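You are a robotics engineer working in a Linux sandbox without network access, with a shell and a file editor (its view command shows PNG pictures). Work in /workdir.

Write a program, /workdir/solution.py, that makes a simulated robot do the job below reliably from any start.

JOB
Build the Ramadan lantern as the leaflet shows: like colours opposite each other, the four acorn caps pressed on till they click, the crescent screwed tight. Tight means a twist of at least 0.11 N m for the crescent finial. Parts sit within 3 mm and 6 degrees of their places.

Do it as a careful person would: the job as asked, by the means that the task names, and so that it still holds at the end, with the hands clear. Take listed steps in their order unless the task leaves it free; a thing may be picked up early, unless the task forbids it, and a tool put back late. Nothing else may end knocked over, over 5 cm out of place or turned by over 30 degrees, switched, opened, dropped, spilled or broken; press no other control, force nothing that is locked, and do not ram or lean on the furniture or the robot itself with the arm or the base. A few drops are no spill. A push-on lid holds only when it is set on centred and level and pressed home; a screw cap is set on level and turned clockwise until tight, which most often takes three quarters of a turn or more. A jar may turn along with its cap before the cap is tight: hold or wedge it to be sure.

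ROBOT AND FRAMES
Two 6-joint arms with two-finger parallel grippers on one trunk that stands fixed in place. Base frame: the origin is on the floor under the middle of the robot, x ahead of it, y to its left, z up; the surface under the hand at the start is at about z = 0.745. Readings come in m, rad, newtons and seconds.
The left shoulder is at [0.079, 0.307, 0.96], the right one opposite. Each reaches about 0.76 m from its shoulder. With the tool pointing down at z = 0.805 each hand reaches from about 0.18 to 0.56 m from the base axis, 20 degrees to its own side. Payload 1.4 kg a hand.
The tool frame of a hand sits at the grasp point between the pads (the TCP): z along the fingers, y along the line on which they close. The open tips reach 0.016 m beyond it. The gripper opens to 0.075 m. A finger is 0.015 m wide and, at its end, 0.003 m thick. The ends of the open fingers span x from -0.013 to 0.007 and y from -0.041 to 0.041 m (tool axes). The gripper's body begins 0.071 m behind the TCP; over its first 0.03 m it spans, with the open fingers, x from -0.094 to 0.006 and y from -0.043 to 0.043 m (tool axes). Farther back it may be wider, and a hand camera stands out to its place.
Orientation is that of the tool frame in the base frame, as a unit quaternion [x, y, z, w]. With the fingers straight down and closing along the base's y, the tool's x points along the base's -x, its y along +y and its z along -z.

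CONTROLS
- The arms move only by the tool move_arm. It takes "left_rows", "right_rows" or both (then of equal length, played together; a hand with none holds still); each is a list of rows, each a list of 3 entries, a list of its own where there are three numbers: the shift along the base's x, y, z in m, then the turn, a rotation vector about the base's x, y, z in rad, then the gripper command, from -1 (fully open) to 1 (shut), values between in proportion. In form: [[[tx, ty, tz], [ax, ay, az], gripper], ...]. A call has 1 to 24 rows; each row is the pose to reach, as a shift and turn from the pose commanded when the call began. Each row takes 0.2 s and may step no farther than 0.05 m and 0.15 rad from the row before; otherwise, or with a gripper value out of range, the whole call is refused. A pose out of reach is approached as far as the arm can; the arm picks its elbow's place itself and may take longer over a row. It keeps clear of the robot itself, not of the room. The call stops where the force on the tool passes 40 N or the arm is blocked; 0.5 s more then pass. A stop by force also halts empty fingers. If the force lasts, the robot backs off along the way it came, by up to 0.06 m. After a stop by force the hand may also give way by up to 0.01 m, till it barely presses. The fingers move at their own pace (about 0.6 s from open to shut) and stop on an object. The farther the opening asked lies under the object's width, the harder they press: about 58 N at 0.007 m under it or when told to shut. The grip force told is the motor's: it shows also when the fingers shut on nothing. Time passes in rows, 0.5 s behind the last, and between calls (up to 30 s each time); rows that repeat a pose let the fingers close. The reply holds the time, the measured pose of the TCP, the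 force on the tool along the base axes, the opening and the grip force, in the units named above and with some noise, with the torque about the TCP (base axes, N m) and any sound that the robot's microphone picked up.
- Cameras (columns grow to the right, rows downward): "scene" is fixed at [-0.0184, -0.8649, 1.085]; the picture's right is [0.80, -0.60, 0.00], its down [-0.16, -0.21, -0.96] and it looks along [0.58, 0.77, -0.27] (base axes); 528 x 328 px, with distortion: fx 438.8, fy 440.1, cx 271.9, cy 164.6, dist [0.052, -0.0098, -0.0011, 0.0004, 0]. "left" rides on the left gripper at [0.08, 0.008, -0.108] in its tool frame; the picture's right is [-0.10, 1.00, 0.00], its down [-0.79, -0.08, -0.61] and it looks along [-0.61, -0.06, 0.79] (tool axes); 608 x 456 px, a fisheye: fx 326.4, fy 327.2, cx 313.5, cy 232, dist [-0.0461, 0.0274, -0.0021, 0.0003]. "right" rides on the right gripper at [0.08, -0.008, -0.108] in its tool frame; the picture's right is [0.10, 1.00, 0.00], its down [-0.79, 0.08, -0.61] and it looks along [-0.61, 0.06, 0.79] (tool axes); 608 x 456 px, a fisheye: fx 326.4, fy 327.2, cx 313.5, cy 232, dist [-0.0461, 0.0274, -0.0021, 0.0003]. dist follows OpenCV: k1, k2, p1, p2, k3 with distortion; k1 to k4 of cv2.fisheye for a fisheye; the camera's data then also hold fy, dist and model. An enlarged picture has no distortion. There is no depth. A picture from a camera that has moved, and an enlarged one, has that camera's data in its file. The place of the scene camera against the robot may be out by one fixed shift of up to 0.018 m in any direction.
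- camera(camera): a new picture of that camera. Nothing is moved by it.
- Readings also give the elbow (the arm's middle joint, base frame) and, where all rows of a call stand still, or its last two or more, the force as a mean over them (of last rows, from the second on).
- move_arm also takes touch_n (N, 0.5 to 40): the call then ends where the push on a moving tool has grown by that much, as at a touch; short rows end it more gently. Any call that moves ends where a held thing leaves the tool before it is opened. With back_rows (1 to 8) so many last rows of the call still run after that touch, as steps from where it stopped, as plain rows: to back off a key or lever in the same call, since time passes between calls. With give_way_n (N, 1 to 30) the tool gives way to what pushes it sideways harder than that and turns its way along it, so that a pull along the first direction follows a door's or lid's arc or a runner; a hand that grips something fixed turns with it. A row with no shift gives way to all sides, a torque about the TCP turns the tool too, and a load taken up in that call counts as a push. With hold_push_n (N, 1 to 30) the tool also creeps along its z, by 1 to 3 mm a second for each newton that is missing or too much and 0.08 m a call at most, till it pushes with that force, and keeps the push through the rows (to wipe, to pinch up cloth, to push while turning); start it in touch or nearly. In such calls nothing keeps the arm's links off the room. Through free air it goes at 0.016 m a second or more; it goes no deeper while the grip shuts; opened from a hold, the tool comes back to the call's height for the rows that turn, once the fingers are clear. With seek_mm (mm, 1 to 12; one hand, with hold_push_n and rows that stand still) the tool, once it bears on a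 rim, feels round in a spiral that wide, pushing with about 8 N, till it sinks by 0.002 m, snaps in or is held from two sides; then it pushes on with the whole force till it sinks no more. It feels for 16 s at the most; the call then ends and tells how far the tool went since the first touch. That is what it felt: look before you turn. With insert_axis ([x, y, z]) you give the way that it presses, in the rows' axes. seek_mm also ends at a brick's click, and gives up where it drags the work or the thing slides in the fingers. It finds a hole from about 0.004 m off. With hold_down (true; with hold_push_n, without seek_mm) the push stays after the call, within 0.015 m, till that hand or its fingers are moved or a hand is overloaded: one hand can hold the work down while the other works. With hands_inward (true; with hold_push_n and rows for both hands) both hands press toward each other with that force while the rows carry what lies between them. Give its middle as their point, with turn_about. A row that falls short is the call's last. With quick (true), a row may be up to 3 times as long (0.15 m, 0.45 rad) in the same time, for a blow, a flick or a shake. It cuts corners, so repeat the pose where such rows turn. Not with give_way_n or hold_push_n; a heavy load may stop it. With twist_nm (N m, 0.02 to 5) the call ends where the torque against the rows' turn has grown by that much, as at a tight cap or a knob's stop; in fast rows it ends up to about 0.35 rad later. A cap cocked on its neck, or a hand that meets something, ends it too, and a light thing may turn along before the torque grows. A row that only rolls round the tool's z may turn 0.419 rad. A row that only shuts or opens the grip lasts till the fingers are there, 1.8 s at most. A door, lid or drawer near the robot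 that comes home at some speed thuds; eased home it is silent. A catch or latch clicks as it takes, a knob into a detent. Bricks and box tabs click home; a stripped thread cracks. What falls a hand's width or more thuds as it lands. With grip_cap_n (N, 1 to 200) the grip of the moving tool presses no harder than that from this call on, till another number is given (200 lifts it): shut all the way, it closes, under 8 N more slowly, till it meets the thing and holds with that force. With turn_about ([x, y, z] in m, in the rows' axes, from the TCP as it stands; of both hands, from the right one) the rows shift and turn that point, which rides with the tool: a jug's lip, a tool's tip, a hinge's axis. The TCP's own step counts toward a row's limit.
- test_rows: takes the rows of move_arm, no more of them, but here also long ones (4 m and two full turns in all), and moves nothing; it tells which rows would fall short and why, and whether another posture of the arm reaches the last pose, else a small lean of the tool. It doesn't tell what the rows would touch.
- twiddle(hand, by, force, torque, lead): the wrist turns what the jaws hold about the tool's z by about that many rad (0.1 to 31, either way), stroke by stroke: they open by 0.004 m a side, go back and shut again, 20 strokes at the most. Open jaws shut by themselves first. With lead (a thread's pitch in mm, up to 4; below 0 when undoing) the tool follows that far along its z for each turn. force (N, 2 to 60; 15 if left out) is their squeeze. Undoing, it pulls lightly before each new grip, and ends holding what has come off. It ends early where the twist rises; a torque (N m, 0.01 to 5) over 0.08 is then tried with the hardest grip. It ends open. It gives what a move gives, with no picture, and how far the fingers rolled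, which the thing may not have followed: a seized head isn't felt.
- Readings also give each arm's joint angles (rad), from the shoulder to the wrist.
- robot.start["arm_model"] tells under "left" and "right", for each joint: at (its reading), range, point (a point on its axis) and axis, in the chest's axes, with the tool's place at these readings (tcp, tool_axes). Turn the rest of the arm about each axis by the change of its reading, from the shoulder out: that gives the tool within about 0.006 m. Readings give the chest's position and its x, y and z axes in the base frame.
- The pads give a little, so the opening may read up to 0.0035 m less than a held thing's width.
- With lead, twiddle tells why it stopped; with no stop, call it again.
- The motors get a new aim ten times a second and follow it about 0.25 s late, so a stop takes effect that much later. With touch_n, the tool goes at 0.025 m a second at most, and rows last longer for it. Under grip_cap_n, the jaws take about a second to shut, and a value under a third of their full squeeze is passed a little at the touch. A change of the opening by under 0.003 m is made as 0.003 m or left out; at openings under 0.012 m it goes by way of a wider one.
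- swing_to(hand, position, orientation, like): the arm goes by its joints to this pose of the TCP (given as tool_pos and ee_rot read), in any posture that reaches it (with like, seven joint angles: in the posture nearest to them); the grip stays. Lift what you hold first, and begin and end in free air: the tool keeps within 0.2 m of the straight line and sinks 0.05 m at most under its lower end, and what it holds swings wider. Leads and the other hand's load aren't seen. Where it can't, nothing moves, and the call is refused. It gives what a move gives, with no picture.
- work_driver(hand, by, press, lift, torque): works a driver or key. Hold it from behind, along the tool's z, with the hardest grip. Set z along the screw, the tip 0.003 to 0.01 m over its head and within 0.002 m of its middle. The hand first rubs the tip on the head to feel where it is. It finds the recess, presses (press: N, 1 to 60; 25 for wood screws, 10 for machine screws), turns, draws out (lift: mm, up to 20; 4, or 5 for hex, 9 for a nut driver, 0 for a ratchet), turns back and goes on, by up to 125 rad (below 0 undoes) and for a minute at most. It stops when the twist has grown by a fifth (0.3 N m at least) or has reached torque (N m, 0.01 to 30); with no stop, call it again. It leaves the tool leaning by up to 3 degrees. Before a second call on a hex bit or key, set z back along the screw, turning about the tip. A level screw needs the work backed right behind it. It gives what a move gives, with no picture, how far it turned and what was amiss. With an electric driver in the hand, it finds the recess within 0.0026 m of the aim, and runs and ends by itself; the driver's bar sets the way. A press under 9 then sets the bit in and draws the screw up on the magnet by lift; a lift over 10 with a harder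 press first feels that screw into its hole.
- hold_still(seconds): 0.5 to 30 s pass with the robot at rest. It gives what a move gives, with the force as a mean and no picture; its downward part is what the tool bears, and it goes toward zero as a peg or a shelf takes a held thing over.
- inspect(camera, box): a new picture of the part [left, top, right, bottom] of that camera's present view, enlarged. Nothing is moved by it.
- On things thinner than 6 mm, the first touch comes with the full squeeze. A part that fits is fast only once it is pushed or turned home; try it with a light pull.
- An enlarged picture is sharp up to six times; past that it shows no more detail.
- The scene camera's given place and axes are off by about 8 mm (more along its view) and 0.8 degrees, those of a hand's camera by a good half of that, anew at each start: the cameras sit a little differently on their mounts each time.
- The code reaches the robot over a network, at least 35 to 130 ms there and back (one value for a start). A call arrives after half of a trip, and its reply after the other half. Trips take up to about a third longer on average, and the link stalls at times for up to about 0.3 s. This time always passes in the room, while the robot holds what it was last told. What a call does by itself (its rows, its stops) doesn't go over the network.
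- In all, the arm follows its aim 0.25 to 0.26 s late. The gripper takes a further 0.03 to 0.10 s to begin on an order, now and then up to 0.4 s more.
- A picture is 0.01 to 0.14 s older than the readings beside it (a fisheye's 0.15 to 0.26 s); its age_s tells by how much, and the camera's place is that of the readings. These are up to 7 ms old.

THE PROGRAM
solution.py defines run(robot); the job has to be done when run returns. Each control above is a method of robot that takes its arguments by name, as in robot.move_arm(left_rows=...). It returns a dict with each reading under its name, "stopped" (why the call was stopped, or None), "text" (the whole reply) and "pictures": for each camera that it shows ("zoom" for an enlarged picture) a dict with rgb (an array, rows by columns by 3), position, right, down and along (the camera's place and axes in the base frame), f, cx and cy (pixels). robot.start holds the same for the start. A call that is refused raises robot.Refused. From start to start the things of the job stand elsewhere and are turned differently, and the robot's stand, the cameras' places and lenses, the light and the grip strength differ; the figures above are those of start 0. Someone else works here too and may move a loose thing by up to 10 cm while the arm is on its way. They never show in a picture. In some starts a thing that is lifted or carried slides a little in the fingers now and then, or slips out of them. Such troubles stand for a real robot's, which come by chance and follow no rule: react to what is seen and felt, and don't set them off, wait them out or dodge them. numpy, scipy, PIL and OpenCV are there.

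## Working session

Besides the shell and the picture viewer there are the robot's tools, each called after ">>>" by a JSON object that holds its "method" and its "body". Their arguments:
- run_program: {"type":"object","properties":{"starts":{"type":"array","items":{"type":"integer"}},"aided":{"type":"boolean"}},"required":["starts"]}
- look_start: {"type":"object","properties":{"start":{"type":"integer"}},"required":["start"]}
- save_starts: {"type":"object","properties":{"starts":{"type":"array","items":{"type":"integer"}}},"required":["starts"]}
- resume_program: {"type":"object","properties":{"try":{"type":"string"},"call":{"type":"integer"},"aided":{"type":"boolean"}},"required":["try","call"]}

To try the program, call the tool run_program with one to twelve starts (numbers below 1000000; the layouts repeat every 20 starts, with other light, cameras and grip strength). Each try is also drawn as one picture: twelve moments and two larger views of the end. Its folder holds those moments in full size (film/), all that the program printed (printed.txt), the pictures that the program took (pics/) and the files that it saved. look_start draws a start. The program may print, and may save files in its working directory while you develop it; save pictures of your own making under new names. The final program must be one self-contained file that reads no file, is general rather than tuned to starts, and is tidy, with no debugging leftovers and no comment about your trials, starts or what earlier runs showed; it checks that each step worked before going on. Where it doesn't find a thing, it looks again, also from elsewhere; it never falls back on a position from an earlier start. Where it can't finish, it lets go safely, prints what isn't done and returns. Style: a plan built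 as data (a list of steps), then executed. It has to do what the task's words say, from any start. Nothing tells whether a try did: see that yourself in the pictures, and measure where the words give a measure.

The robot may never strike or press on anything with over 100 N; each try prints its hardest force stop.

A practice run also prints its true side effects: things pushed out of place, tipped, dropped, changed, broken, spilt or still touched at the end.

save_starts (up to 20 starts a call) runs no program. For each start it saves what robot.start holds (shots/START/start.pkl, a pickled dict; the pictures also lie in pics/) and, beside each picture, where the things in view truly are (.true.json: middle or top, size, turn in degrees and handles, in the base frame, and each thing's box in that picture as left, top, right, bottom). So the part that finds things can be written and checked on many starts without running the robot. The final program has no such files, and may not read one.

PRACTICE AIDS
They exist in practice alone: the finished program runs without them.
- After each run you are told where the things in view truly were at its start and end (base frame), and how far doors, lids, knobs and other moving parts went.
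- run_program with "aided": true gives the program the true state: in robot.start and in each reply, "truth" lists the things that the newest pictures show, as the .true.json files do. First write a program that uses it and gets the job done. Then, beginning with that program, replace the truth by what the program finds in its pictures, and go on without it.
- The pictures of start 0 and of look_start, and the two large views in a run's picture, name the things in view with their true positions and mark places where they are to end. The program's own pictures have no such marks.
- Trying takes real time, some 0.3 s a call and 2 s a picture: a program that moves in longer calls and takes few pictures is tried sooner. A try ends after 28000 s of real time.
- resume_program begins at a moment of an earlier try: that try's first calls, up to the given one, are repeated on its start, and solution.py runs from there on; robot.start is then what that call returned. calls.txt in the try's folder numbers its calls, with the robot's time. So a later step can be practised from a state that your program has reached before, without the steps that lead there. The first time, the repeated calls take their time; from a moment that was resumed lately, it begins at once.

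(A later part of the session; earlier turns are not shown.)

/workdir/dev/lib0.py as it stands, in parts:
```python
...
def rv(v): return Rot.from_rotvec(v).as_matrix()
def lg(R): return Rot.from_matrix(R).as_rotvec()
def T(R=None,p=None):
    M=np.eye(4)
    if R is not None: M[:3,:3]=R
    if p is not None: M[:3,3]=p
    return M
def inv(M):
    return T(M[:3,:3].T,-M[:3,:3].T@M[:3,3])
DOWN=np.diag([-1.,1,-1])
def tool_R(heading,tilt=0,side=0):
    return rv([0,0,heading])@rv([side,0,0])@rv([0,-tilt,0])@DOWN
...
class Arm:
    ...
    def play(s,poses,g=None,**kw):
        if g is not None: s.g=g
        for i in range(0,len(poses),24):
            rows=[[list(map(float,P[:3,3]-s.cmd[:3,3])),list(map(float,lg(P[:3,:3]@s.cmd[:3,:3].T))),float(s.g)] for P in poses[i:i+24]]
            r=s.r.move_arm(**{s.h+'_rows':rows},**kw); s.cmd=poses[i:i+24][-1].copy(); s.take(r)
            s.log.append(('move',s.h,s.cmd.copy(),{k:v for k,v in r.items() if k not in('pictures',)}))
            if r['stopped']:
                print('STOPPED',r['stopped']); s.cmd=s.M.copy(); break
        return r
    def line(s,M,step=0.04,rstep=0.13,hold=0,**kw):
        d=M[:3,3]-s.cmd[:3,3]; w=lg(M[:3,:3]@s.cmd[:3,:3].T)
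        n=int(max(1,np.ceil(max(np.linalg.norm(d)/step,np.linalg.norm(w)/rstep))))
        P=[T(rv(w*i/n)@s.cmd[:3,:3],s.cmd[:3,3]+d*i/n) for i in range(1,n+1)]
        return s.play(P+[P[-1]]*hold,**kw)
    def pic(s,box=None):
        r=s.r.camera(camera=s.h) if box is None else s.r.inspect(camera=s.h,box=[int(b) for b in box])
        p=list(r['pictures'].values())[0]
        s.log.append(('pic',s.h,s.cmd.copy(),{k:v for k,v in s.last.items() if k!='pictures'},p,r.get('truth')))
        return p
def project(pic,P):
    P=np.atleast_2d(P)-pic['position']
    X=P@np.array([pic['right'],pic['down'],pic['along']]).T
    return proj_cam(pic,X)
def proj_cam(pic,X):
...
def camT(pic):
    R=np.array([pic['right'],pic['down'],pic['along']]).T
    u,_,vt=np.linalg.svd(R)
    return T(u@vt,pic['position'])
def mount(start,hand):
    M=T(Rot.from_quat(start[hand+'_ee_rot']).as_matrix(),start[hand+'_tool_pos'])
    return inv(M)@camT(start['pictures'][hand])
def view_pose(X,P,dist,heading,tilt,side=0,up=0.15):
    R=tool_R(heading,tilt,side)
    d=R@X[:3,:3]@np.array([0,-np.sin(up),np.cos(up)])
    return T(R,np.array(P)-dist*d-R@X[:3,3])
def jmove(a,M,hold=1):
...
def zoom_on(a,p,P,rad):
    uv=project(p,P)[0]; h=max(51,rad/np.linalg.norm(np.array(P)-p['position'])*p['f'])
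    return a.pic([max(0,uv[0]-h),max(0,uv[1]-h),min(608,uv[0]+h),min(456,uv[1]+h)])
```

View /tmp/m.png

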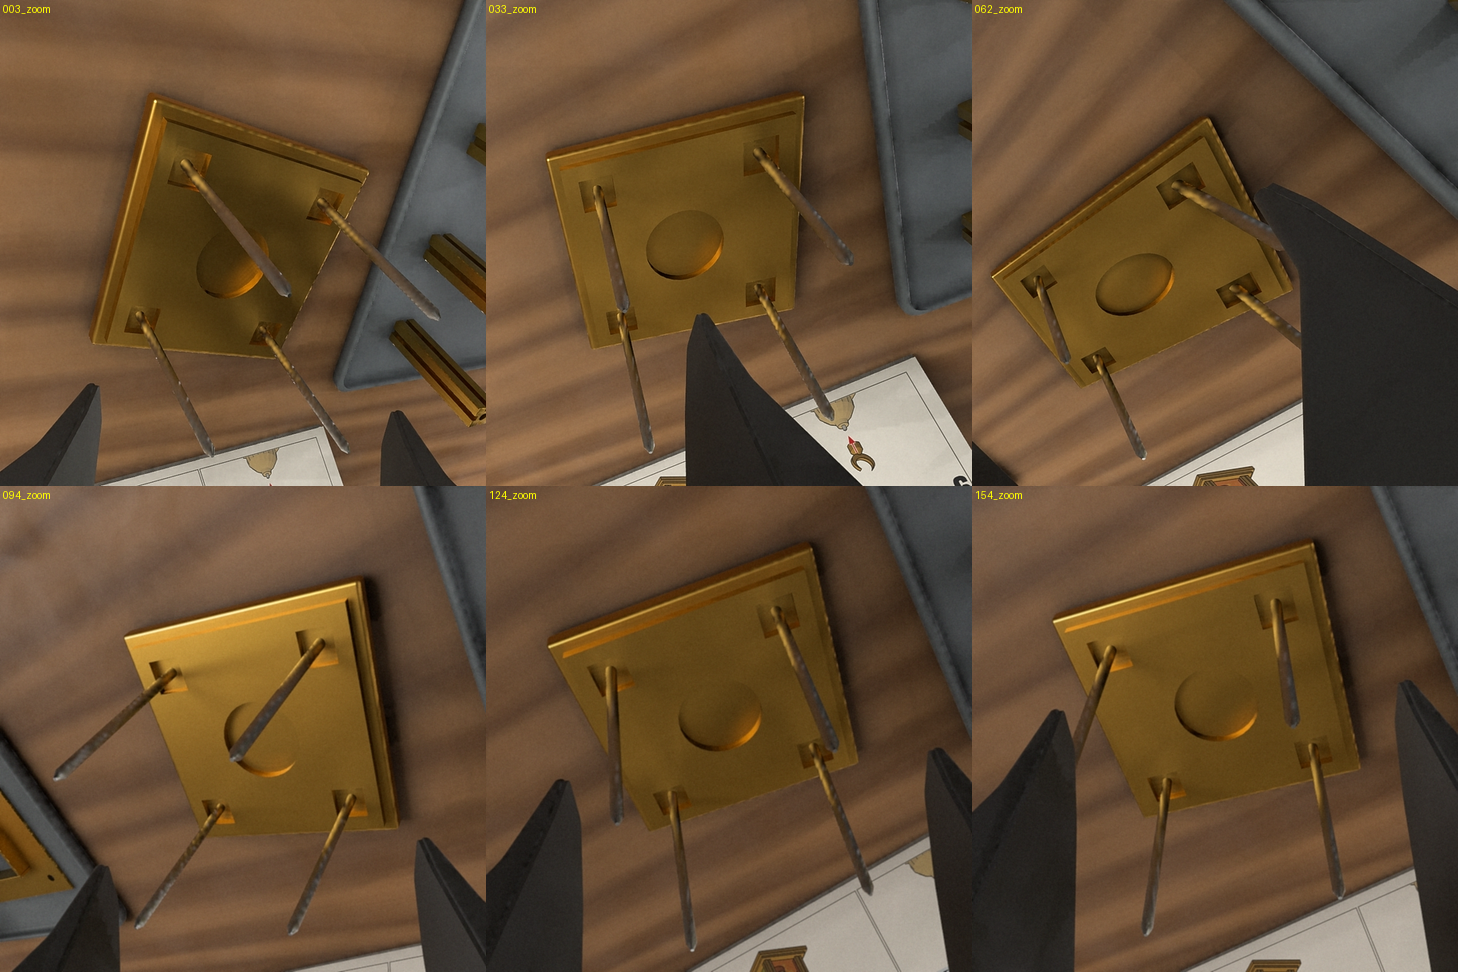

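```bash
cd /workdir; cat > dev/vis0.py <<'E'
import numpy as np, cv2
from scipy import ndimage
from scipy.spatial import ConvexHull
from lib0 import *
MM=1e-3
def unit(v): return v/(np.linalg.norm(v,axis=-1,keepdims=True)+1e-12)
def app(M,P): return P@M[:3,:3].T+M[:3,3]
class Shape:
    """edges: p,t,n1,n2,tag ; lathes: rows (cx,cy,z,r,nr,nz,tag); solids: plane sets"""
    def __init__(s,step=2.0):
        s.E=[];s.L=[];s.solids=[];s.step=step
    def seg(s,a,b,n1,n2,tag=0):
        a,b=np.array(a,float),np.array(b,float);n=max(1,int(round(np.linalg.norm(b-a)/s.step)))
        for u in (np.arange(n)+.5)/n: s.E.append(np.r_[(a+(b-a)*u)*MM,unit(b-a),unit(np.array(n1,float)),unit(np.array(n2,float)),tag])
        return s
    def solid(s,P):
        eq=ConvexHull(np.array(P,float)*MM).equations
        s.solids.append(eq[np.unique(np.round(eq,6),axis=0,return_index=True)[1]]); return s
    def prism(s,poly,z0,z1,tag=0,tag0=None,solid=True):
        poly=np.array(poly,float);n=len(poly);N=[unit(np.array([d[1],-d[0],0])) for d in np.roll(poly,-1,0)-poly]
        for i in range(n):
            a,b=poly[i],poly[(i+1)%n]
            s.seg([*a,z1],[*b,z1],N[i],[0,0,1],tag); s.seg([*a,z0],[*b,z0],N[i],[0,0,-1],tag if tag0 is None else tag0); s.seg([*a,z0],[*a,z1],N[i],N[i-1],tag)
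        if solid: s.solid([[*p,z] for p in poly for z in (z0,z1)])
        return s
    def loop(s,poly,z,tag=0):
        for a,b in zip(poly,np.roll(poly,-1,0)): s.seg([*a,z],[*b,z],[0,0,1],[0,0,1],tag)
        return s
    def ring(s,r,z,nz=1,c=(0,0),tag=0,flat=False):
        n=max(12,int(2*np.pi*r/s.step))
        for a in np.arange(n)*2*np.pi/n:
            e=np.array([np.cos(a),np.sin(a),0]);up=[0,0,nz]
            s.E.append(np.r_[(r*e+[*c,z])*MM,-e[1],e[0],0,up if flat else e,up,tag])
        return s
    def lathe(s,prof,c=(0,0),tag=0):
        prof=np.array(prof,float)
        for a,b in zip(prof,prof[1:]):
            n=max(1,int(round(np.linalg.norm(b-a)/s.step)));d=unit(b-a)
            for u in (np.arange(n)+.5)/n:
                r,z=a+(b-a)*u; s.L.append([c[0]*MM,c[1]*MM,z*MM,r*MM,d[1],-d[0],tag])
        return s.solid([[c[0]+r*np.cos(a),c[1]+r*np.sin(a),z] for r,z in prof for a in np.arange(12)*np.pi/6])
    def edges(s,eye):
        out=[]
        if s.E:
            E=np.array(s.E);v=unit(eye-E[:,:3]);f1=(v*E[:,6:9]).sum(1);f2=(v*E[:,9:12]).sum(1)
            k=(f1>0)|(f2>0); out.append(np.c_[E[k,:6],E[k,6:9]+E[k,9:12],E[k,12],(f1*f2<0)[k]])
        if s.L:
            L=np.array(s.L);d=eye-L[:,:3];rho=np.hypot(d[:,0],d[:,1]);az=np.arctan2(d[:,1],d[:,0])
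            c=(L[:,3]*L[:,4]-d[:,2]*L[:,5])/(rho*L[:,4]+1e-12);k=np.abs(c)<0.97;L=L[k]
            for sg in(1,-1):
                a=az[k]+sg*np.arccos(c[k]);e=np.c_[np.cos(a),np.sin(a),0*a]
                p=L[:,:3]+L[:,3:4]*e;n=L[:,4:5]*e+L[:,5:6]*[0,0,1]
                out.append(np.c_[p,unit(np.cross(n,eye-p)),n,L[:,6],np.ones(len(L))])
        return np.vstack(out)
def hidden(P,eye,solids,eps=3e-4):
    h=np.zeros(len(P),bool);D=eye-P
    for eq in solids:
        a=P@eq[:,:3].T+eq[:,3]+eps;b=D@eq[:,:3].T
        with np.errstate(divide='ignore',invalid='ignore'): t=-a/b
        lo=np.where(b<0,t,0).max(1).clip(0);hi=np.where(b>0,t,1).min(1).clip(None,1)
        h|=lo<hi
    return h
def sq(h,c=(0,0)): return np.array([[h,h],[-h,h],[-h,-h],[h,-h]])+c
def feat(rgb,blur=0.8):
    L=np.log(cv2.GaussianBlur(rgb.astype(np.float32),(0,0),blur)+12)
    return np.dstack([L.mean(2),1.5*(L[...,0]-L[...,1]),1.5*(L[...,1]-L[...,2])])
def samples(pic,shape,M,others=()):
    """M: object in camera frame"""
    eye=inv(M)[:3,3];E=shape.edges(eye);E=E[~hidden(E[:,:3],eye,shape.solids)]
    X=app(M,E[:,:3])
    for sh,N in others:
        Ni=inv(N);k=~hidden(app(Ni,X),Ni[:3,3],sh.solids);E=E[k];X=X[k]
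    uv=proj_cam(pic,X);t=proj_cam(pic,X+1e-4*E[:,3:6]@M[:3,:3].T)-uv
    n=unit(np.c_[t[:,1],-t[:,0]]);o=proj_cam(pic,X+1e-4*E[:,6:9]@M[:3,:3].T)-uv
    n*=np.where((n*o).sum(1)<0,-1,1)[:,None]
    H,W=pic['rgb'].shape[:2];k=(uv[:,0]>3)&(uv[:,0]<W-4)&(uv[:,1]>3)&(uv[:,1]<H-4)&(X[:,2]>0.02)
    if 'mask' in pic:
        k[k]=~pic['mask'][uv[k,1].astype(int),uv[k,0].astype(int)]
    return E[k],X[k],uv[k],n[k]
def profiles(F,uv,n,R,along=2):
    o=np.arange(-R-1,R+2);t=np.c_[-n[:,1],n[:,0]];acc=0
    for a in np.linspace(-along,along,5):
        G=(uv[:,None]+o[None,:,None]*n[:,None]+a*t[:,None]).astype(np.float32)
        acc=acc+cv2.remap(F,G[...,0],G[...,1],cv2.INTER_LINEAR,borderMode=cv2.BORDER_REPLICATE)
    return (acc[:,2:]-acc[:,:-2])/10
def peaks(S):
    pk=(S[:,1:-1]>S[:,:-2])&(S[:,1:-1]>=S[:,2:]);den=S[:,:-2]-2*S[:,1:-1]+S[:,2:]
    off=np.where(pk,0.5*(S[:,:-2]-S[:,2:])/np.minimum(den,-1e-9),0)
    R=(S.shape[1]-3)//2
    return np.arange(-R,R+1)+off,np.where(pk,S[:,1:-1],0)
def jac(pic,X,n,c):
    uv=proj_cam(pic,X);g=np.stack([((proj_cam(pic,X+1e-5*e)-uv)*n).sum(1)/1e-5 for e in np.eye(3)],1)
    return np.c_[g,np.cross(X-c,g)]
def nudge(M,d,c):
    R=rv(d[3:]);return T(R,c-R@c+d[:3])@M
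def strength(D,E):
    g=np.linalg.norm(D,axis=2)
    return np.where((E[:,9:10]==1)&(E[:,10:11]>0),np.maximum(0,-D[...,2])+0.15*g,g)
def fit(pic,shape,M,sig,others=(),rounds=4,rng=np.random.default_rng(0)):
    """sig: 6x6 prior sqrt (camera frame, about object's origin)"""
    if 'F' not in pic: pic['F']=feat(pic['rgb'])
    M0=M.copy();Li=np.linalg.inv(sig)
    for rd in range(rounds):
        E,X,uv,n=samples(pic,shape,M,others);c=M[:3,3]
        if len(E)<8: return M,None
        Jm=jac(pic,X,n,c)@sig;z0=Li@np.r_[M[:3,3]-M0[:3,3],lg(M[:3,:3]@M0[:3,:3].T)]
        sc=[1,0.25,0,0,0,0][rd];spread=np.sqrt((Jm**2).sum(1).mean())*sc
        R=int(np.clip(3*spread,6,80));S=strength(profiles(pic['F'],uv,n,R+1),E);pos,st=peaks(S)
        w=st**2/(st**2+0.03**2)*st/(st.max(1,keepdims=True)+1e-9)**1.0
        z=np.zeros(6)
        if sc:
            Z=rng.normal(size=(3000,6))*sc;Z[0]=0;b=max(1.5,spread/4);ar=np.arange(len(E))
            while True:
                W=ndimage.gaussian_filter1d(ndimage.maximum_filter1d(w,int(b)|1,axis=1),b/2,axis=1)
                W=W-W.mean(1,keepdims=True);W[:,[0,-1]]=0
                s=W[ar,np.clip(np.rint(Z@Jm.T)+R,0,2*R).astype(int)].mean(1)-0.002*((Z+z0)**2).sum(1)
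                top=Z[np.argsort(-s)[:60]];z=top[0]
                if b<=1.5: break
                b=max(1.5,b*0.7);C=np.linalg.cholesky(np.linalg.inv(Jm.T@Jm/len(Jm)/b**2*1.5+np.eye(6)/(0.4*sc)**2))
                Z=np.vstack([top,np.repeat(top,25,0)+rng.normal(size=(1500,6))@C.T])
        for b in ([3,2.5,2,2,1.5,1.5] if rd<2 else [2,1.5,1.5,1.2,1.2]):
            r=pos-(Jm@z)[:,None];k=w*np.exp(-0.5*(r/b)**2);ks=k.sum(1);wt=ks/(ks+0.15);res=(k*r).sum(1)/(ks+1e-9)
            A=(Jm*wt[:,None]).T@Jm/4+np.eye(6);z=z+np.linalg.solve(A,Jm.T@(wt*res)/4-(z+z0))
        M=nudge(M,sig@z,c)
    return M,dict(E=E,X=X,uv=uv,n=n,wt=wt,res=res+Jm@z,q=ks.mean(),cov=sig@np.linalg.inv(A)@sig.T)
def draw(pic,shape,M,info=None,others=(),k=1):
    im=cv2.resize(np.clip(pic['rgb'].astype(float)*1.4,0,255).astype(np.uint8),None,fx=k,fy=k,interpolation=cv2.INTER_CUBIC)
    uv=samples(pic,shape,M,others)[2] if info is None else info['uv']
    for i,p in enumerate(uv):
        col=(0,255,255) if info is None or info['wt'][i]>0.5 else (255,0,0)
        cv2.circle(im,tuple(np.rint(((p+.5)*k-.5)*16).astype(int)),12,col,-1,cv2.LINE_AA,4)
    return im
def sheet(ims,out='/tmp/m.png',cols=3,scale=1):
    ims=[cv2.resize(i,None,fx=scale,fy=scale,interpolation=cv2.INTER_AREA) for i in ims]
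    h=max(i.shape[0] for i in ims);w=max(i.shape[1] for i in ims);W=np.zeros((h*((len(ims)+cols-1)//cols),w*cols,3),np.uint8)
    for j,i in enumerate(ims): W[j//cols*h:j//cols*h+i.shape[0],j%cols*w:j%cols*w+i.shape[1]]=i
    cv2.imwrite(out,W[...,::-1])
def base_shape(d):
    s=Shape(2.5)
    s.prism(sq(d['h0']),d['z0'],d['z1'],1); s.prism(sq(d['h1']),d['z1'],d['z2'],0)
    s.ring(d['rr'],d['z2'],flat=True,tag=2)
    for c in sq(d['a']):
        s.loop(sq(d['so'],c),d['z2'],3); s.lathe([[d['r'],d['z2']],[d['r'],d['zc']],[d['rt'],119]],c,4); s.ring(d['rt'],119,c=c,tag=4)
    return s
E
cat > /tmp/t1.py <<'E'
import sys; sys.path.insert(0,'/workdir/dev')
from vis0 import *
import json
def load(f):
    p=json.load(open(f+'.json'));p={k:np.array(v) if isinstance(v,list) else v for k,v in p.items()};p['rgb']=cv2.imread(f+'.png')[...,::-1].copy();return p
d=dict(h0=62,z0=2,z1=11,h1=57,z2=17,rr=20.7,a=40,so=8.7,r=2.5,zc=115,rt=0.7)
sh=base_shape(d)
B=T(rv([0,0,np.radians(-113)]),[0.446,-0.078,0.745])
p=load('runs/004_start0/pics/006_zoom');p2=load('runs/003_start0/pics/004_zoom')
ims=[]
for p in (p,p2):
    M=inv(camT(p))@B
    M,i=fit(p,sh,M,np.diag([.008,.008,.01,.02,.02,.02]))
    ims.append(draw(p,sh,M,i,k=2))
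sheet(ims,cols=1)
E
python3 /tmp/t1.py
```

```text
(no output)
```

View /tmp/m.png

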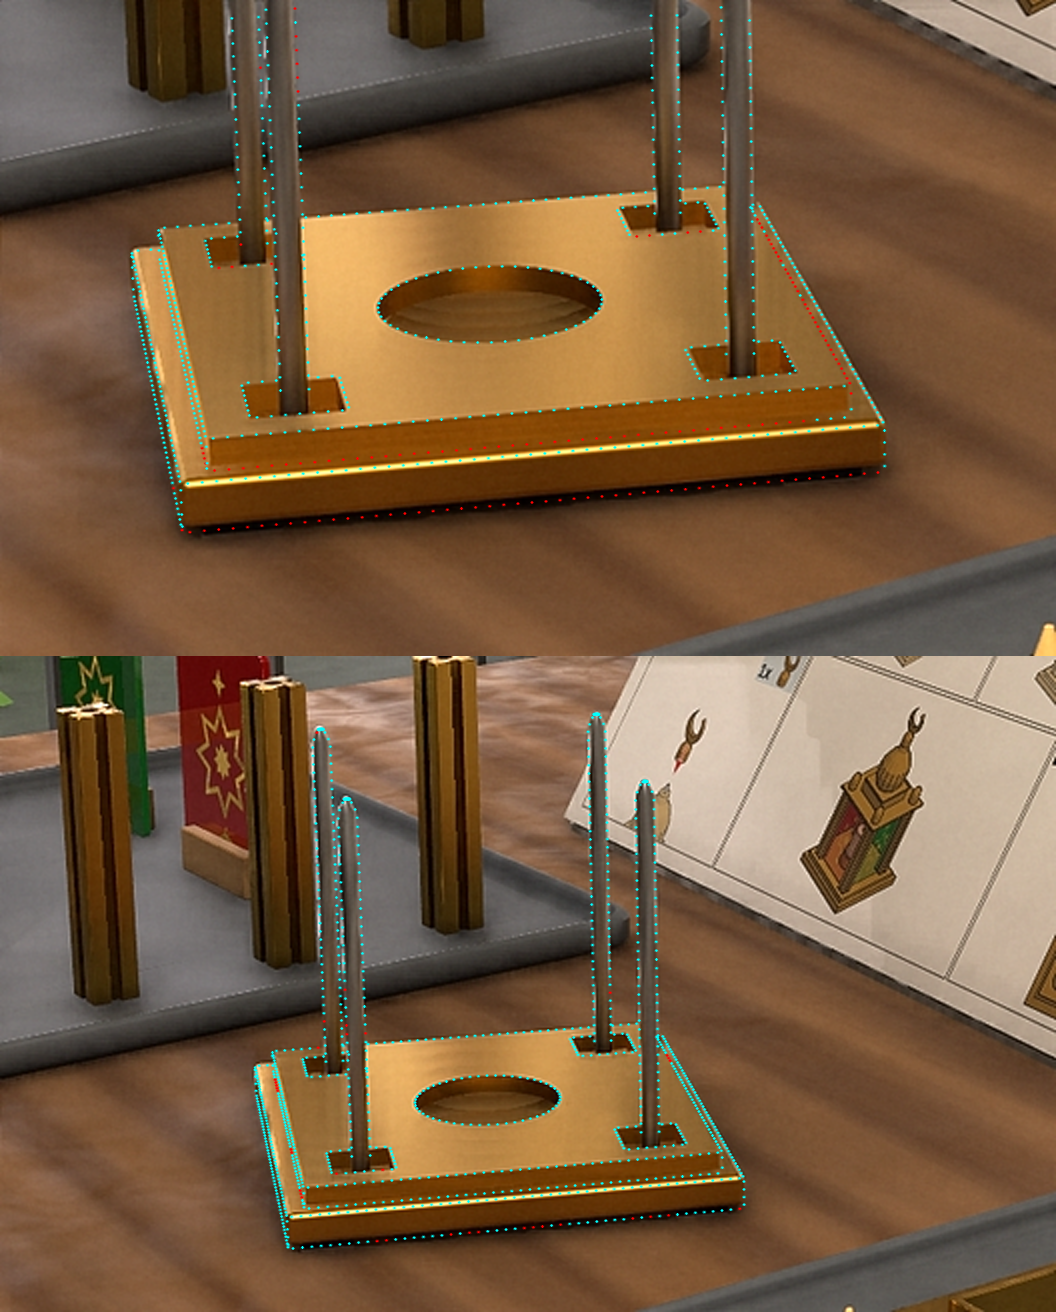

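```bash
cd /workdir; cat >> dev/vis0.py <<'E'
import json
from scipy.spatial import cKDTree
def load(f):
    p=json.load(open(f+'.json'));p={k:np.array(v) if isinstance(v,list) else v for k,v in p.items()};p['rgb']=cv2.imread(f+'.png')[...,::-1].copy();return p
def refine_dims(make,d,free,views,sig,iters=3,prior=1.0):
    """views: list of [pic,M]"""
    for it in range(iters):
        sh=make(d);P=[make({**d,k:d[k]+0.003}) for k in free];A=np.eye(len(free))/prior**2;b=np.zeros(len(free))
        for v in views:
            pic=v[0];s=sig(v) if callable(sig) else sig;M,i=fit(pic,sh,v[1],s,rounds=3);v[1]=M;v[2:]=[i]
            if i is None: continue
            eye=inv(M)[:3,3];J6=jac(pic,i['X'],i['n'],M[:3,3]);Jd=[]
            for s2 in P:
                E2=s2.edges(eye);j=cKDTree(E2[:,:6]*[1,1,1,.01,.01,.01]).query(i['E'][:,:6]*[1,1,1,.01,.01,.01])[1];dP=E2[j,:3]-i['E'][:,:3]
                dP[np.linalg.norm(dP,axis=1)>1e-4]=0
                Jd.append((J6[:,:3]*(dP@M[:3,:3].T)).sum(1)/0.003)
            Jd=np.array(Jd).T;Jp=J6@s;w=i['wt']/4;r=i['r']
            App=(Jp*w[:,None]).T@Jp+np.eye(6);Apd=(Jp*w[:,None]).T@Jd
            A+=(Jd*w[:,None]).T@Jd-Apd.T@np.linalg.solve(App,Apd);b+=Jd.T@(w*r)-Apd.T@np.linalg.solve(App,Jp.T@(w*r))
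        x=np.linalg.solve(A,b);d={**d,**{k:round(float(d[k]+e),2) for k,e in zip(free,x)}};print(d)
    return d
E
sed -i "s/res=res+Jm@z,q=/r=res,q=/" dev/vis0.py
cat > /tmp/t2.py <<'E'
import sys; sys.path.insert(0,'/workdir/dev')
from vis0 import *
d=dict(h0=62,z0=3,z1=11,h1=57,z2=17,rr=20.7,a=40,so=8.7,r=2.5,zc=115,rt=0.7)
sh=base_shape(d);views=[];meta=[]
for s in (0,8):
    st,log=pickle.load(open(f'runs/006_start{s}/log.pkl','rb'))
    t=[t for t in st['truth'] if 'base' in t['name']][0]
    B=T(rv([0,0,np.radians(t['yaw'])]),[*t['centre'][:2],0.745])
    for e in log:
        if e[0]=='pic' and 'model' not in e[4]:
            p=e[4];M=inv(camT(p))@B
            M,i=fit(p,sh,M,np.diag([.008,.008,.008,.05,.05,.05]))
            views.append([p,M,i]);meta.append((s,e[1],e[2],e[3],B))
print(np.round([v[2]['q'] for v in views],2))
good=[v for v in views if v[2]['q']>0.3]
d=refine_dims(base_shape,d,['z0','z1','h1','z2','rr','a','so','r','zc'],good,np.diag([.001,.001,.001,.005,.005,.005]))
pickle.dump([(m,{k:x for k,x in v[0].items() if k not in('rgb','F')},v[1],v[2]['q'],v[2]['cov']) for m,v in zip(meta,views)],open('/tmp/basefits.pkl','wb'))
o=np.argsort([v[2]['q'] for v in views])[:6]
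sheet([draw(views[j][0],sh,views[j][1],views[j][2]) for j in o],scale=0.7)
E
time python3 /tmp/t2.py
```

```text
[0.61 0.64 0.59 0.58 0.57 0.59 0.62 0.54 0.67 0.62 0.65 0.62 0.6  0.62 0.58 0.62 0.66 0.58 0.61 0.64 0.61 0.62 0.64 0.6  0.64 0.63 0.6  0.63 0.65 0.67 0.64
 0.66 0.6  0.68 0.66 0.68 0.61 0.63 0.61 0.62 0.44 0.62 0.66 0.6  0.47 0.62 0.59 0.57 0.6  0.61 0.64 0.62 0.69 0.64 0.54 0.47 0.65 0.65 0.64 0.57 0.65 0.64
 0.67 0.59 0.56 0.59 0.58 0.68 0.54 0.64 0.64 0.64 0.67 0.6  0.7  0.72 0.69 0.73 0.58 0.66 0.65 0.62 0.6  0.66 0.61 0.64 0.62 0.66 0.62 0.63 0.64 0.61 0.62
 0.61 0.6  0.62 0.6  0.63 0.6  0.6  0.62 0.63 0.58 0.61]
{'h0': 62, 'z0': 3.45, 'z1': 10.76, 'h1': 56.82, 'z2': 16.81, 'rr': 20.7, 'a': 40.25, 'so': 8.4, 'r': 2.41, 'zc': 115.04, 'rt': 0.7}
{'h0': 62, 'z0': 3.35, 'z1': 10.5, 'h1': 56.7, 'z2': 16.51, 'rr': 20.71, 'a': 40.35, 'so': 8.33, 'r': 2.4, 'zc': 115.09, 'rt': 0.7}
{'h0': 62, 'z0': 3.15, 'z1': 10.32, 'h1': 56.63, 'z2': 16.28, 'rr': 20.72, 'a': 40.38, 'so': 8.31, 'r': 2.4, 'zc': 115.11, 'rt': 0.7}
real	0m48.191s
user	1m32.943s
sys	0m1.144s
```

View /tmp/m.png

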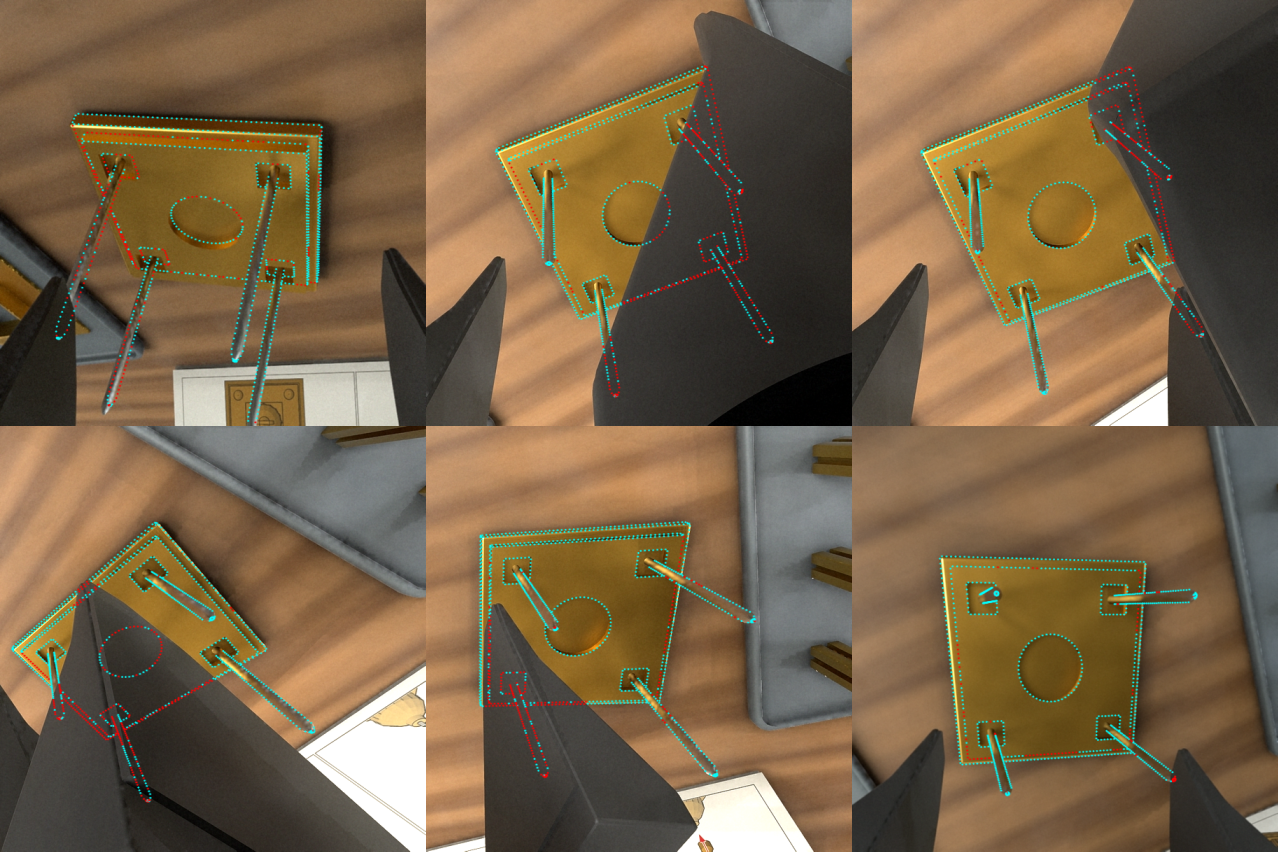

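```bash
cd /workdir; python3 - <<'E'
import re
s=open('dev/vis0.py').read()
s=s.replace("s.prism(sq(d['h0']),d['z0'],d['z1'],1);","s.prism(sq(d['h0']),d['z0'],d['z1'],1);")
open('dev/vis0.py','w').write(s)
E
export OMP_NUM_THREADS=1 OPENBLAS_NUM_THREADS=1
sed -i "s/^d=dict.*/d=dict(h0=61.6,z0=2.5,z1=9.8,h1=56.2,z2=16,rr=20.5,a=40,so=8.3,r=2.4,zc=115,rt=0.7)/; s/\['z0','z1','h1','z2','rr','a','so','r','zc'\]/['h0','z0','z1','h1','z2','rr','so','r','zc']/; s/>0.3\]/>0.55]/; s/^print(np.round.*//; s/.005,.005,.005\]))/.005,.005,.005]),iters=5)/" /tmp/t2.py; time python3 /tmp/t2.py
cat > /tmp/t3.py <<'E'
import sys; sys.path.insert(0,'/workdir/dev')
from vis0 import *
D=pickle.load(open('/tmp/basefits.pkl','rb'))
for s in (0,8):
  st=pickle.load(open(f'shots/{s}/start.pkl','rb'))
  for hand in ('right','left'):
    k=Kin(st,hand);X=mount(st,hand)
    d=[x for x in D if x[0][0]==s and x[0][1]==hand and x[3]>0.55]
    print(s,hand,len(d))
    for (m,p,M,q,cov) in d[:8]:
        C=m[4]@inv(M);Tt=C@inv(X);Tr=camT(p)@inv(X)
        print(np.round((Tt[:3,3]-Tr[:3,3])*1e3,1),np.round(np.degrees(lg(Tt[:3,:3]@Tr[:3,:3].T)),2),np.round(np.degrees(lg(Tr[:3,:3].T@Tt[:3,:3])),2),np.array(m[3][hand+'_joint angles'])[J])
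E
python3 /tmp/t3.py
```

```text
{'h0': 61.47, 'z0': 3.41, 'z1': 10.48, 'h1': 56.07, 'z2': 16.48, 'rr': 20.52, 'a': 40, 'so': 8.25, 'r': 2.38, 'zc': 114.91, 'rt': 0.7}
{'h0': 61.42, 'z0': 3.74, 'z1': 10.81, 'h1': 56.02, 'z2': 16.72, 'rr': 20.53, 'a': 40, 'so': 8.23, 'r': 2.38, 'zc': 114.96, 'rt': 0.7}
{'h0': 61.4, 'z0': 3.88, 'z1': 10.97, 'h1': 56.0, 'z2': 16.85, 'rr': 20.53, 'a': 40, 'so': 8.23, 'r': 2.38, 'zc': 115.01, 'rt': 0.7}
{'h0': 61.39, 'z0': 3.95, 'z1': 11.05, 'h1': 55.99, 'z2': 16.91, 'rr': 20.53, 'a': 40, 'so': 8.23, 'r': 2.38, 'zc': 115.04, 'rt': 0.7}
{'h0': 61.39, 'z0': 3.98, 'z1': 11.09, 'h1': 55.99, 'z2': 16.94, 'rr': 20.53, 'a': 40, 'so': 8.23, 'r': 2.38, 'zc': 115.06, 'rt': 0.7}
0 right 26
[ 5.1  3.3 -1.2] [2.08 1.4  1.73] [-2.55  0.4  -1.61] [ 0.288  0.665  1.152  1.393  1.297 -0.34 ]
[ 4.3  0.7 -2.5] [1.   0.89 2.77] [-1.22  2.16 -1.82] [0.236 0.166 1.918 0.702 1.211 0.478]
[ 6.4 -8.5 -6.3] [-0.59  2.94  1.98] [ 2.1   1.44 -2.53] [0.808 0.707 1.066 1.414 1.784 1.663]
[ 4.6  3.6 -1.4] [2.05 1.02 2.07] [-2.18  1.21 -1.81] [0.257 0.415 1.524 1.21  1.232 0.033]
[ 6.2  5.2 -0.6] [2.35 0.92 1.75] [-2.38  0.72 -1.81] [ 0.236  0.667  1.239  1.377  1.192 -0.162]
[ 3.7  5.5 -1.4] [2.06 1.48 1.6 ] [-2.55 -0.27 -1.55] [ 0.271  0.672  1.169  1.403  1.316 -0.639]
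[-4.6  6.9 -3.2] [1.22 1.41 2.56] [-1.6  -2.1  -1.75] [ 0.215  0.358  1.557  1.066  1.213 -1.696]
[ -0.1   0.3 -10.3] [-1.01  3.33  2.56] [-3.07 -0.22 -3.02] [ 0.714  0.332  1.777  0.789  1.885 -0.942]
0 left 22
[ 2.9  8.  -4.4] [0.46 2.9  0.31] [-0.4   2.44 -1.61] [0.522 0.745 1.101 1.134 1.122 0.572]
[  2.2   8.9 -10.6] [ 1.36  3.11 -0.41] [ 1.42  3.09 -0.4 ] [ 0.698  0.234  1.791  0.618  1.475 -0.12 ]
[-1.3  3.7 -8.2] [ 1.16  3.31 -0.42] [ 3.25  0.08 -1.38] [ 0.48   0.468  1.45   0.883  1.1   -1.356]
[-0.   7.4 -6.9] [ 1.4   3.24 -0.3 ] [ 2.65  2.35 -0.23] [ 0.654  0.503  1.377  1.007  1.484 -0.585]
[  0.4   9.1 -10.9] [ 2.24  3.12 -0.09] [ 3.77  0.68 -0.17] [ 0.794  0.857  0.815  1.251  1.538 -1.22 ]
[  2.6  10.2 -11.1] [ 2.13  3.39 -0.24] [3.25 2.35 0.07] [ 0.806  0.497  1.382  0.899  1.618 -0.693]
[  0.1   6.  -11.5] [ 1.88  3.36 -0.46] [ 3.88  0.05 -0.04] [ 0.632  0.389  1.686  0.62   1.504 -1.4  ]
[ 0.4 11.2 -8.5] [1.51 3.41 0.19] [ 1.91  3.08 -0.91] [ 0.681  1.03   0.48   1.449  1.417 -0.3  ]
8 right 25
[-6.2 -2.1  2.5] [-2.12 -0.6   0.92] [ 1.9  -0.01 -1.44] [0.438 0.244 1.791 0.723 1.222 0.501]
[-2.3 -3.5  3.7] [-1.68 -0.84  1.02] [ 1.87  0.24 -1.01] [0.445 0.51  1.365 1.246 1.218 0.049]
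[-1.2 -0.4  2.4] [-1.94 -0.06  0.96] [ 1.58 -1.11 -0.99] [0.599 0.574 1.295 1.14  1.412 1.293]
[-1.6  1.5  3.1] [-1.72 -0.51  1.28] [ 1.73 -0.9  -1.01] [0.504 0.834 0.869 1.524 1.356 0.801]
[-1.6  1.4  3.6] [-1.39 -0.54  1.44] [ 1.47 -0.82 -1.22] [0.497 0.84  0.869 1.524 1.346 0.794]
[-2.5 -0.4  2.5] [-2.04 -0.01  0.99] [ 2.03  0.15 -0.99] [0.6   0.831 0.902 1.414 1.576 0.52 ]
[-0.9  2.8  2.5] [-1.47 -0.15  1.46] [ 1.23 -1.21 -1.16] [0.56  0.63  1.112 1.487 1.346 1.349]
[-3.9  1.   3. ] [-1.95 -0.28  1.17] [ 1.63 -1.01 -1.25] [0.562 0.274 1.758 0.969 1.4   1.119]
8 left 26
[ 2.2  0.8 -1.1] [ 2.29 -0.76 -1.5 ] [-1.3  -1.14  2.24] [0.997 0.499 1.424 1.08  2.07  1.007]
[ 0.4 -1.   1. ] [ 1.56 -0.45 -1.52] [-1.45  0.81  1.47] [ 0.38   0.585  1.265  1.192  1.169 -0.003]
[ 2.7  2.9 -1.8] [ 2.22 -0.85 -1.19] [-1.01 -1.58  1.88] [0.644 0.202 1.859 0.716 1.515 1.424]
[ 3.5 -0.2 -1.5] [ 1.63 -0.78 -1.62] [-1.25 -1.26  1.66] [0.881 0.794 0.942 1.468 1.826 0.991]
[ 0.4  0.9 -0.9] [ 1.94 -0.63 -1.44] [-1.56  0.06  1.95] [0.918 0.36  1.564 1.068 1.887 0.346]
[-1.4  0.1  0.3] [ 1.68 -0.42 -1.6 ] [-1.01  1.19  1.77] [ 0.576  0.552  1.312  1.091  1.417 -0.298]
[-0.4  1.3 -0.7] [ 1.91 -0.57 -1.5 ] [-1.38  0.37  2.05] [0.834 0.279 1.693 0.925 1.792 0.166]
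[ 1.3 -0.8  1.6] [ 1.25 -0.55 -1.65] [-1.28  0.84  1.5 ] [ 0.417  0.602  1.281  1.309  1.26  -0.257]
real	1m7.117s
user	1m5.072s
sys	0m1.082s
```

```bash
cd /workdir; cat > /tmp/t4.py <<'E'
import sys; sys.path.insert(0,'/workdir/dev')
from vis0 import *
D=pickle.load(open('/tmp/basefits.pkl','rb'))
def grav(k,q):
    M,Jm,A,P,Ms=k.fk(q,True)
    coms=[(1,(P[1]+P[2])/2,1.3),(2,(P[2]+P[3])/2,1.0),(3,P[4],0.4),(4,P[5],0.4),(5,app(M,np.array([-0.04,0,-0.10])),0.7)]
    return np.array([sum(A[j]@np.cross(c-P[j],[0,0,-9.81*m]) for l,c,m in coms if l>=j) for j in range(6)])
for s in (0,8):
  st=pickle.load(open(f'shots/{s}/start.pkl','rb'))
  for hand in ('right','left'):
    k=Kin(st,hand);X=mount(st,hand)
    d=[x for x in D if x[0][0]==s and x[0][1]==hand and x[3]>0.55]
    Q=[k.ik(camT(x[1])@inv(X),np.array(x[0][3][hand+'_joint angles'])[J],-0.1) for x in d]
    QC=[k.ik(x[0][2],q,-0.1) for x,q in zip(d,Q)]
    G=[grav(k,q) for q in Q];DQ=[a-b for a,b in zip(QC,Q)]
    def res(th,use):
        th=th*use;out=[]
        for x,q,g,dq in zip(d,Q,G,DQ):
            Tt=k.fk(q+th[:6]+th[12:18]*g+th[18:24]*np.tanh(dq/0.003)+th[24:30]*np.tanh(g/0.03)+th[36:42]*(q-[0.5,0.5,1.4,1.1,1.5,0]))
            Tt=T(rv(th[42:45]),th[45:48])@Tt@T(rv(th[48:51]),th[51:54])
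            C=Tt@X@T(rv(th[6:9]),th[9:12])
            B=x[0][4]@T(rv([0,0,th[30]]),[th[31],th[32],th[33]])
            Mp=inv(C)@B;M=x[2]
            out.append(np.r_[(M[:3,3]-Mp[:3,3])*1e3,np.degrees(lg(M[:3,:3]@Mp[:3,:3].T))*3])
        return np.array(out)
    sig=np.r_[[0.04]*6,[0.007]*3,[0.004]*3,[0.01]*6,[0.01]*6,[0.01]*6,0.005,0.0003,0.0003,0.0001,1,1,[0.01]*6,[0.02]*3,[0.01]*3,[0.02]*3,[0.01]*3]
    print('==',s,hand)
    for name,idx in [('off+mount',[*range(12)]),('+grav',[*range(18)]),('+grav+back',[*range(24)]),('+grav+gsign',[*range(18),*range(24,30)]),('+grav+gain',[*range(18),*range(36,42)]),('+grav+basepose',[*range(18),*range(42,48)]),('all',[*range(30),*range(36,48)])]:
        use=np.zeros(54);use[idx]=1;use[30:34]=1;I=np.flatnonzero(use)
        def full(z): th=np.zeros(54);th[I]=z*sig[I];return th
        r=least_squares(lambda z:np.r_[res(full(z),use).ravel()/0.3,z],np.zeros(len(I)),loss='soft_l1',max_nfev=15)
        th=full(r.x);e=res(th,use)
        print(name,np.round(np.sqrt((e**2).mean(0))/[1,1,1,3,3,3],2))
        if name in('all','+grav'): print('   ',' | '.join(' '.join(f'{v*1e3:.1f}' for v in th[a:a+6]) for a in (0,6,12,18,24,36,42) if use[a]))
E
export OMP_NUM_THREADS=1 OPENBLAS_NUM_THREADS=1; time python3 /tmp/t4.py
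```

```text
== 0 right
off+mount [1.24 1.22 0.71 0.18 0.2  0.11]
+grav [0.99 0.84 0.59 0.14 0.2  0.1 ]
    -23.1 0.3 -24.8 29.0 -35.8 -56.8 | -2.0 2.5 -0.3 2.1 2.1 7.8 | 0.0 0.6 4.1 9.5 -6.4 0.0
+grav+back [0.59 0.93 0.64 0.18 0.18 0.11]
+grav+gsign [1.   0.92 0.65 0.18 0.21 0.13]
+grav+gain [1.03 0.83 0.67 0.16 0.18 0.11]
+grav+basepose [0.93 0.56 0.51 0.09 0.15 0.1 ]
all [0.36 0.36 0.45 0.08 0.08 0.08]
    -17.8 -6.7 9.9 31.0 -41.1 -47.6 | -3.1 4.2 0.8 1.7 3.2 5.2 | 0.0 0.8 -0.3 9.1 0.7 0.1 | -2.4 -1.4 -0.9 -0.9 1.0 -0.5 | -0.0 -0.4 0.6 0.6 0.6 5.8 | 1.2 3.2 -2.2 -2.3 -2.9 1.2 | -4.8 -11.8 5.8 19.1 -4.0 -6.8
== 0 left
off+mount [1.09 1.46 0.58 0.16 0.17 0.17]
+grav [0.99 1.26 0.57 0.18 0.18 0.18]
    -22.1 16.6 -62.3 59.9 -16.8 -16.5 | -1.0 -5.2 -3.5 1.1 -2.9 6.4 | 0.0 0.1 7.2 8.1 5.6 -0.9
+grav+back [0.59 0.93 0.62 0.14 0.15 0.1 ]
+grav+gsign [0.93 1.3  0.52 0.19 0.19 0.19]
+grav+gain [0.99 1.26 0.58 0.18 0.17 0.17]
+grav+basepose [0.79 0.98 0.45 0.09 0.11 0.16]
all [0.41 0.6  0.39 0.09 0.07 0.07]
    -14.5 -0.2 -3.7 56.9 -30.0 -1.8 | -1.7 -7.1 -5.3 0.9 0.1 0.9 | -0.0 0.3 -0.3 6.5 1.4 -0.0 | -3.0 -0.8 -0.0 -0.5 -1.0 -0.5 | 0.0 -0.0 -0.2 2.1 0.6 -1.1 | -1.8 0.9 -2.8 1.6 -1.8 -0.8 | 13.2 -13.8 -5.7 23.0 13.7 -12.4
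== 8 right
off+mount [1.65 1.36 1.07 0.21 0.24 0.24]
+grav [0.82 0.8  0.72 0.19 0.15 0.24]
    0.3 -9.3 11.3 0.8 25.2 -29.8 | -1.9 -3.6 -6.4 3.9 1.0 -6.3 | -0.0 0.9 -0.5 14.8 -22.2 4.5
+grav+back [0.77 0.81 0.7  0.18 0.13 0.24]
+grav+gsign [0.84 0.74 0.72 0.19 0.17 0.16]
+grav+gain [0.77 0.84 0.59 0.2  0.18 0.18]
+grav+basepose [0.71 0.7  0.6  0.13 0.12 0.14]
all [0.54 0.63 0.63 0.11 0.1  0.1 ]
    -14.8 11.0 15.4 9.7 12.1 -25.3 | 0.2 -3.5 -5.4 2.5 2.0 -7.2 | 0.0 1.0 -2.8 7.0 2.8 0.0 | -1.3 -0.2 -0.0 -1.2 -0.2 1.0 | -0.0 0.7 0.9 3.1 0.1 0.2 | -9.1 -0.2 -0.6 -3.6 -6.0 0.1 | 2.7 -27.9 10.0 23.5 7.6 -4.7
== 8 left
off+mount [0.76 1.   0.51 0.24 0.09 0.15]
+grav [0.68 0.76 0.44 0.25 0.1  0.14]
    1.3 -10.8 2.3 0.5 20.3 -27.6 | -3.2 1.7 4.5 -5.5 2.4 0.2 | -0.0 0.5 2.9 3.7 0.6 -0.2
+grav+back [0.43 0.8  0.39 0.19 0.11 0.11]
+grav+gsign [0.66 0.68 0.43 0.25 0.09 0.14]
+grav+gain [0.67 0.76 0.47 0.23 0.11 0.14]
+grav+basepose [0.56 0.45 0.39 0.09 0.08 0.12]
all [0.34 0.26 0.35 0.07 0.04 0.07]
    -0.9 -5.8 -8.0 -4.9 14.1 -18.0 | -4.5 -2.6 -0.0 -3.0 1.8 -0.8 | 0.0 1.6 2.9 4.0 5.4 -0.1 | -1.8 -0.9 -0.4 -0.3 -0.0 -0.8 | -0.0 -0.4 -0.5 15.7 1.4 -1.4 | -4.0 -2.9 -0.4 -2.6 -2.9 -0.7 | 3.5 -19.1 -10.6 20.0 4.1 -4.5
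real	0m53.617s
user	0m52.817s
sys	0m0.060s
```

```bash
cd /workdir
cat > solution.py <<'E'
import sys; sys.path.insert(0,'/workdir/dev')
from lib0 import *
def run(robot):
    log=[]
    t=[t for t in robot.start['truth'] if 'base' in t['name']][0]
    B=T(rv([0,0,np.radians(t['yaw'])]),[*t['centre'][:2],0.745])
    rods=[(B@[x,y,0.075,1])[:3] for x in(-.04,.04) for y in (-.04,.04)]
    l=Arm(robot,'left',log); jmove(l,T(DOWN,[0.25,0.35,0.98]))
    a=Arm(robot,'right',log); X=mount(robot.start,'right')
    P=min(rods,key=lambda p:np.hypot(p[0]-.06,p[1]+.3))
    h=np.arctan2(*(B[:2,3]-P[:2])[::-1])
    R=tool_R(h,0.1); P=P+[0.002,0,0]
    a.g=-0.2
    jmove(a,T(R,P+[0,0,0.08])); a.line(T(R,P),hold=2); 
    def rep(tag): print(tag,(a.M[:3,3]-a.cmd[:3,3])*1000,a.F,a.w,a.last['right_grip_force'])
    rep('at'); a.pic()
    a.play([a.cmd]*5,g=1); rep('shut'); a.pic()
    for i in range(5):
        a.line(T(R,a.cmd[:3,3]+[-0.02,0,0]),step=0.005); rep('drag')
    for i in range(3):
        a.line(T(rv([0,0,0.2])@a.cmd[:3,:3],a.cmd[:3,3]),rstep=0.05); rep('turn')
    a.play([a.cmd]*4,g=-0.3); a.line(T(R,a.cmd[:3,3]+[0,0,0.1])); a.pic()
    # look at the right gripper with the left camera
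    a.g=-1; jmove(a,T(tool_R(0),[0.30,-0.05,0.95]))
    XL=mount(robot.start,'left')
    for hd,tl in((-1.57,0.9),(-1.0,0.9)):
        M=view_pose(XL,[0.30,-0.05,1.02],0.33,hd,tl,0,0.25); print(M[:3,3],jmove(l,M)); p=l.pic(); zoom_on(l,p,[0.30,-0.05,1.02],0.16)
    for hd in (0,1.57):
        jmove(a,T(tool_R(hd),[0.30,-0.05,0.95])); r=robot.camera(camera='scene'); uv=project(r['pictures']['scene'],[0.3,-0.05,1.03])[0]
        robot.inspect(camera='scene',box=[int(uv[0]-80),int(max(0,uv[1]-55)),int(uv[0]+80),int(uv[1]+55)])
        p=l.pic(); zoom_on(l,p,[0.30,-0.05,1.02],0.16)
    pickle.dump((robot.start,log),open('log.pkl','wb'))
E
```

```text
(no output)
```

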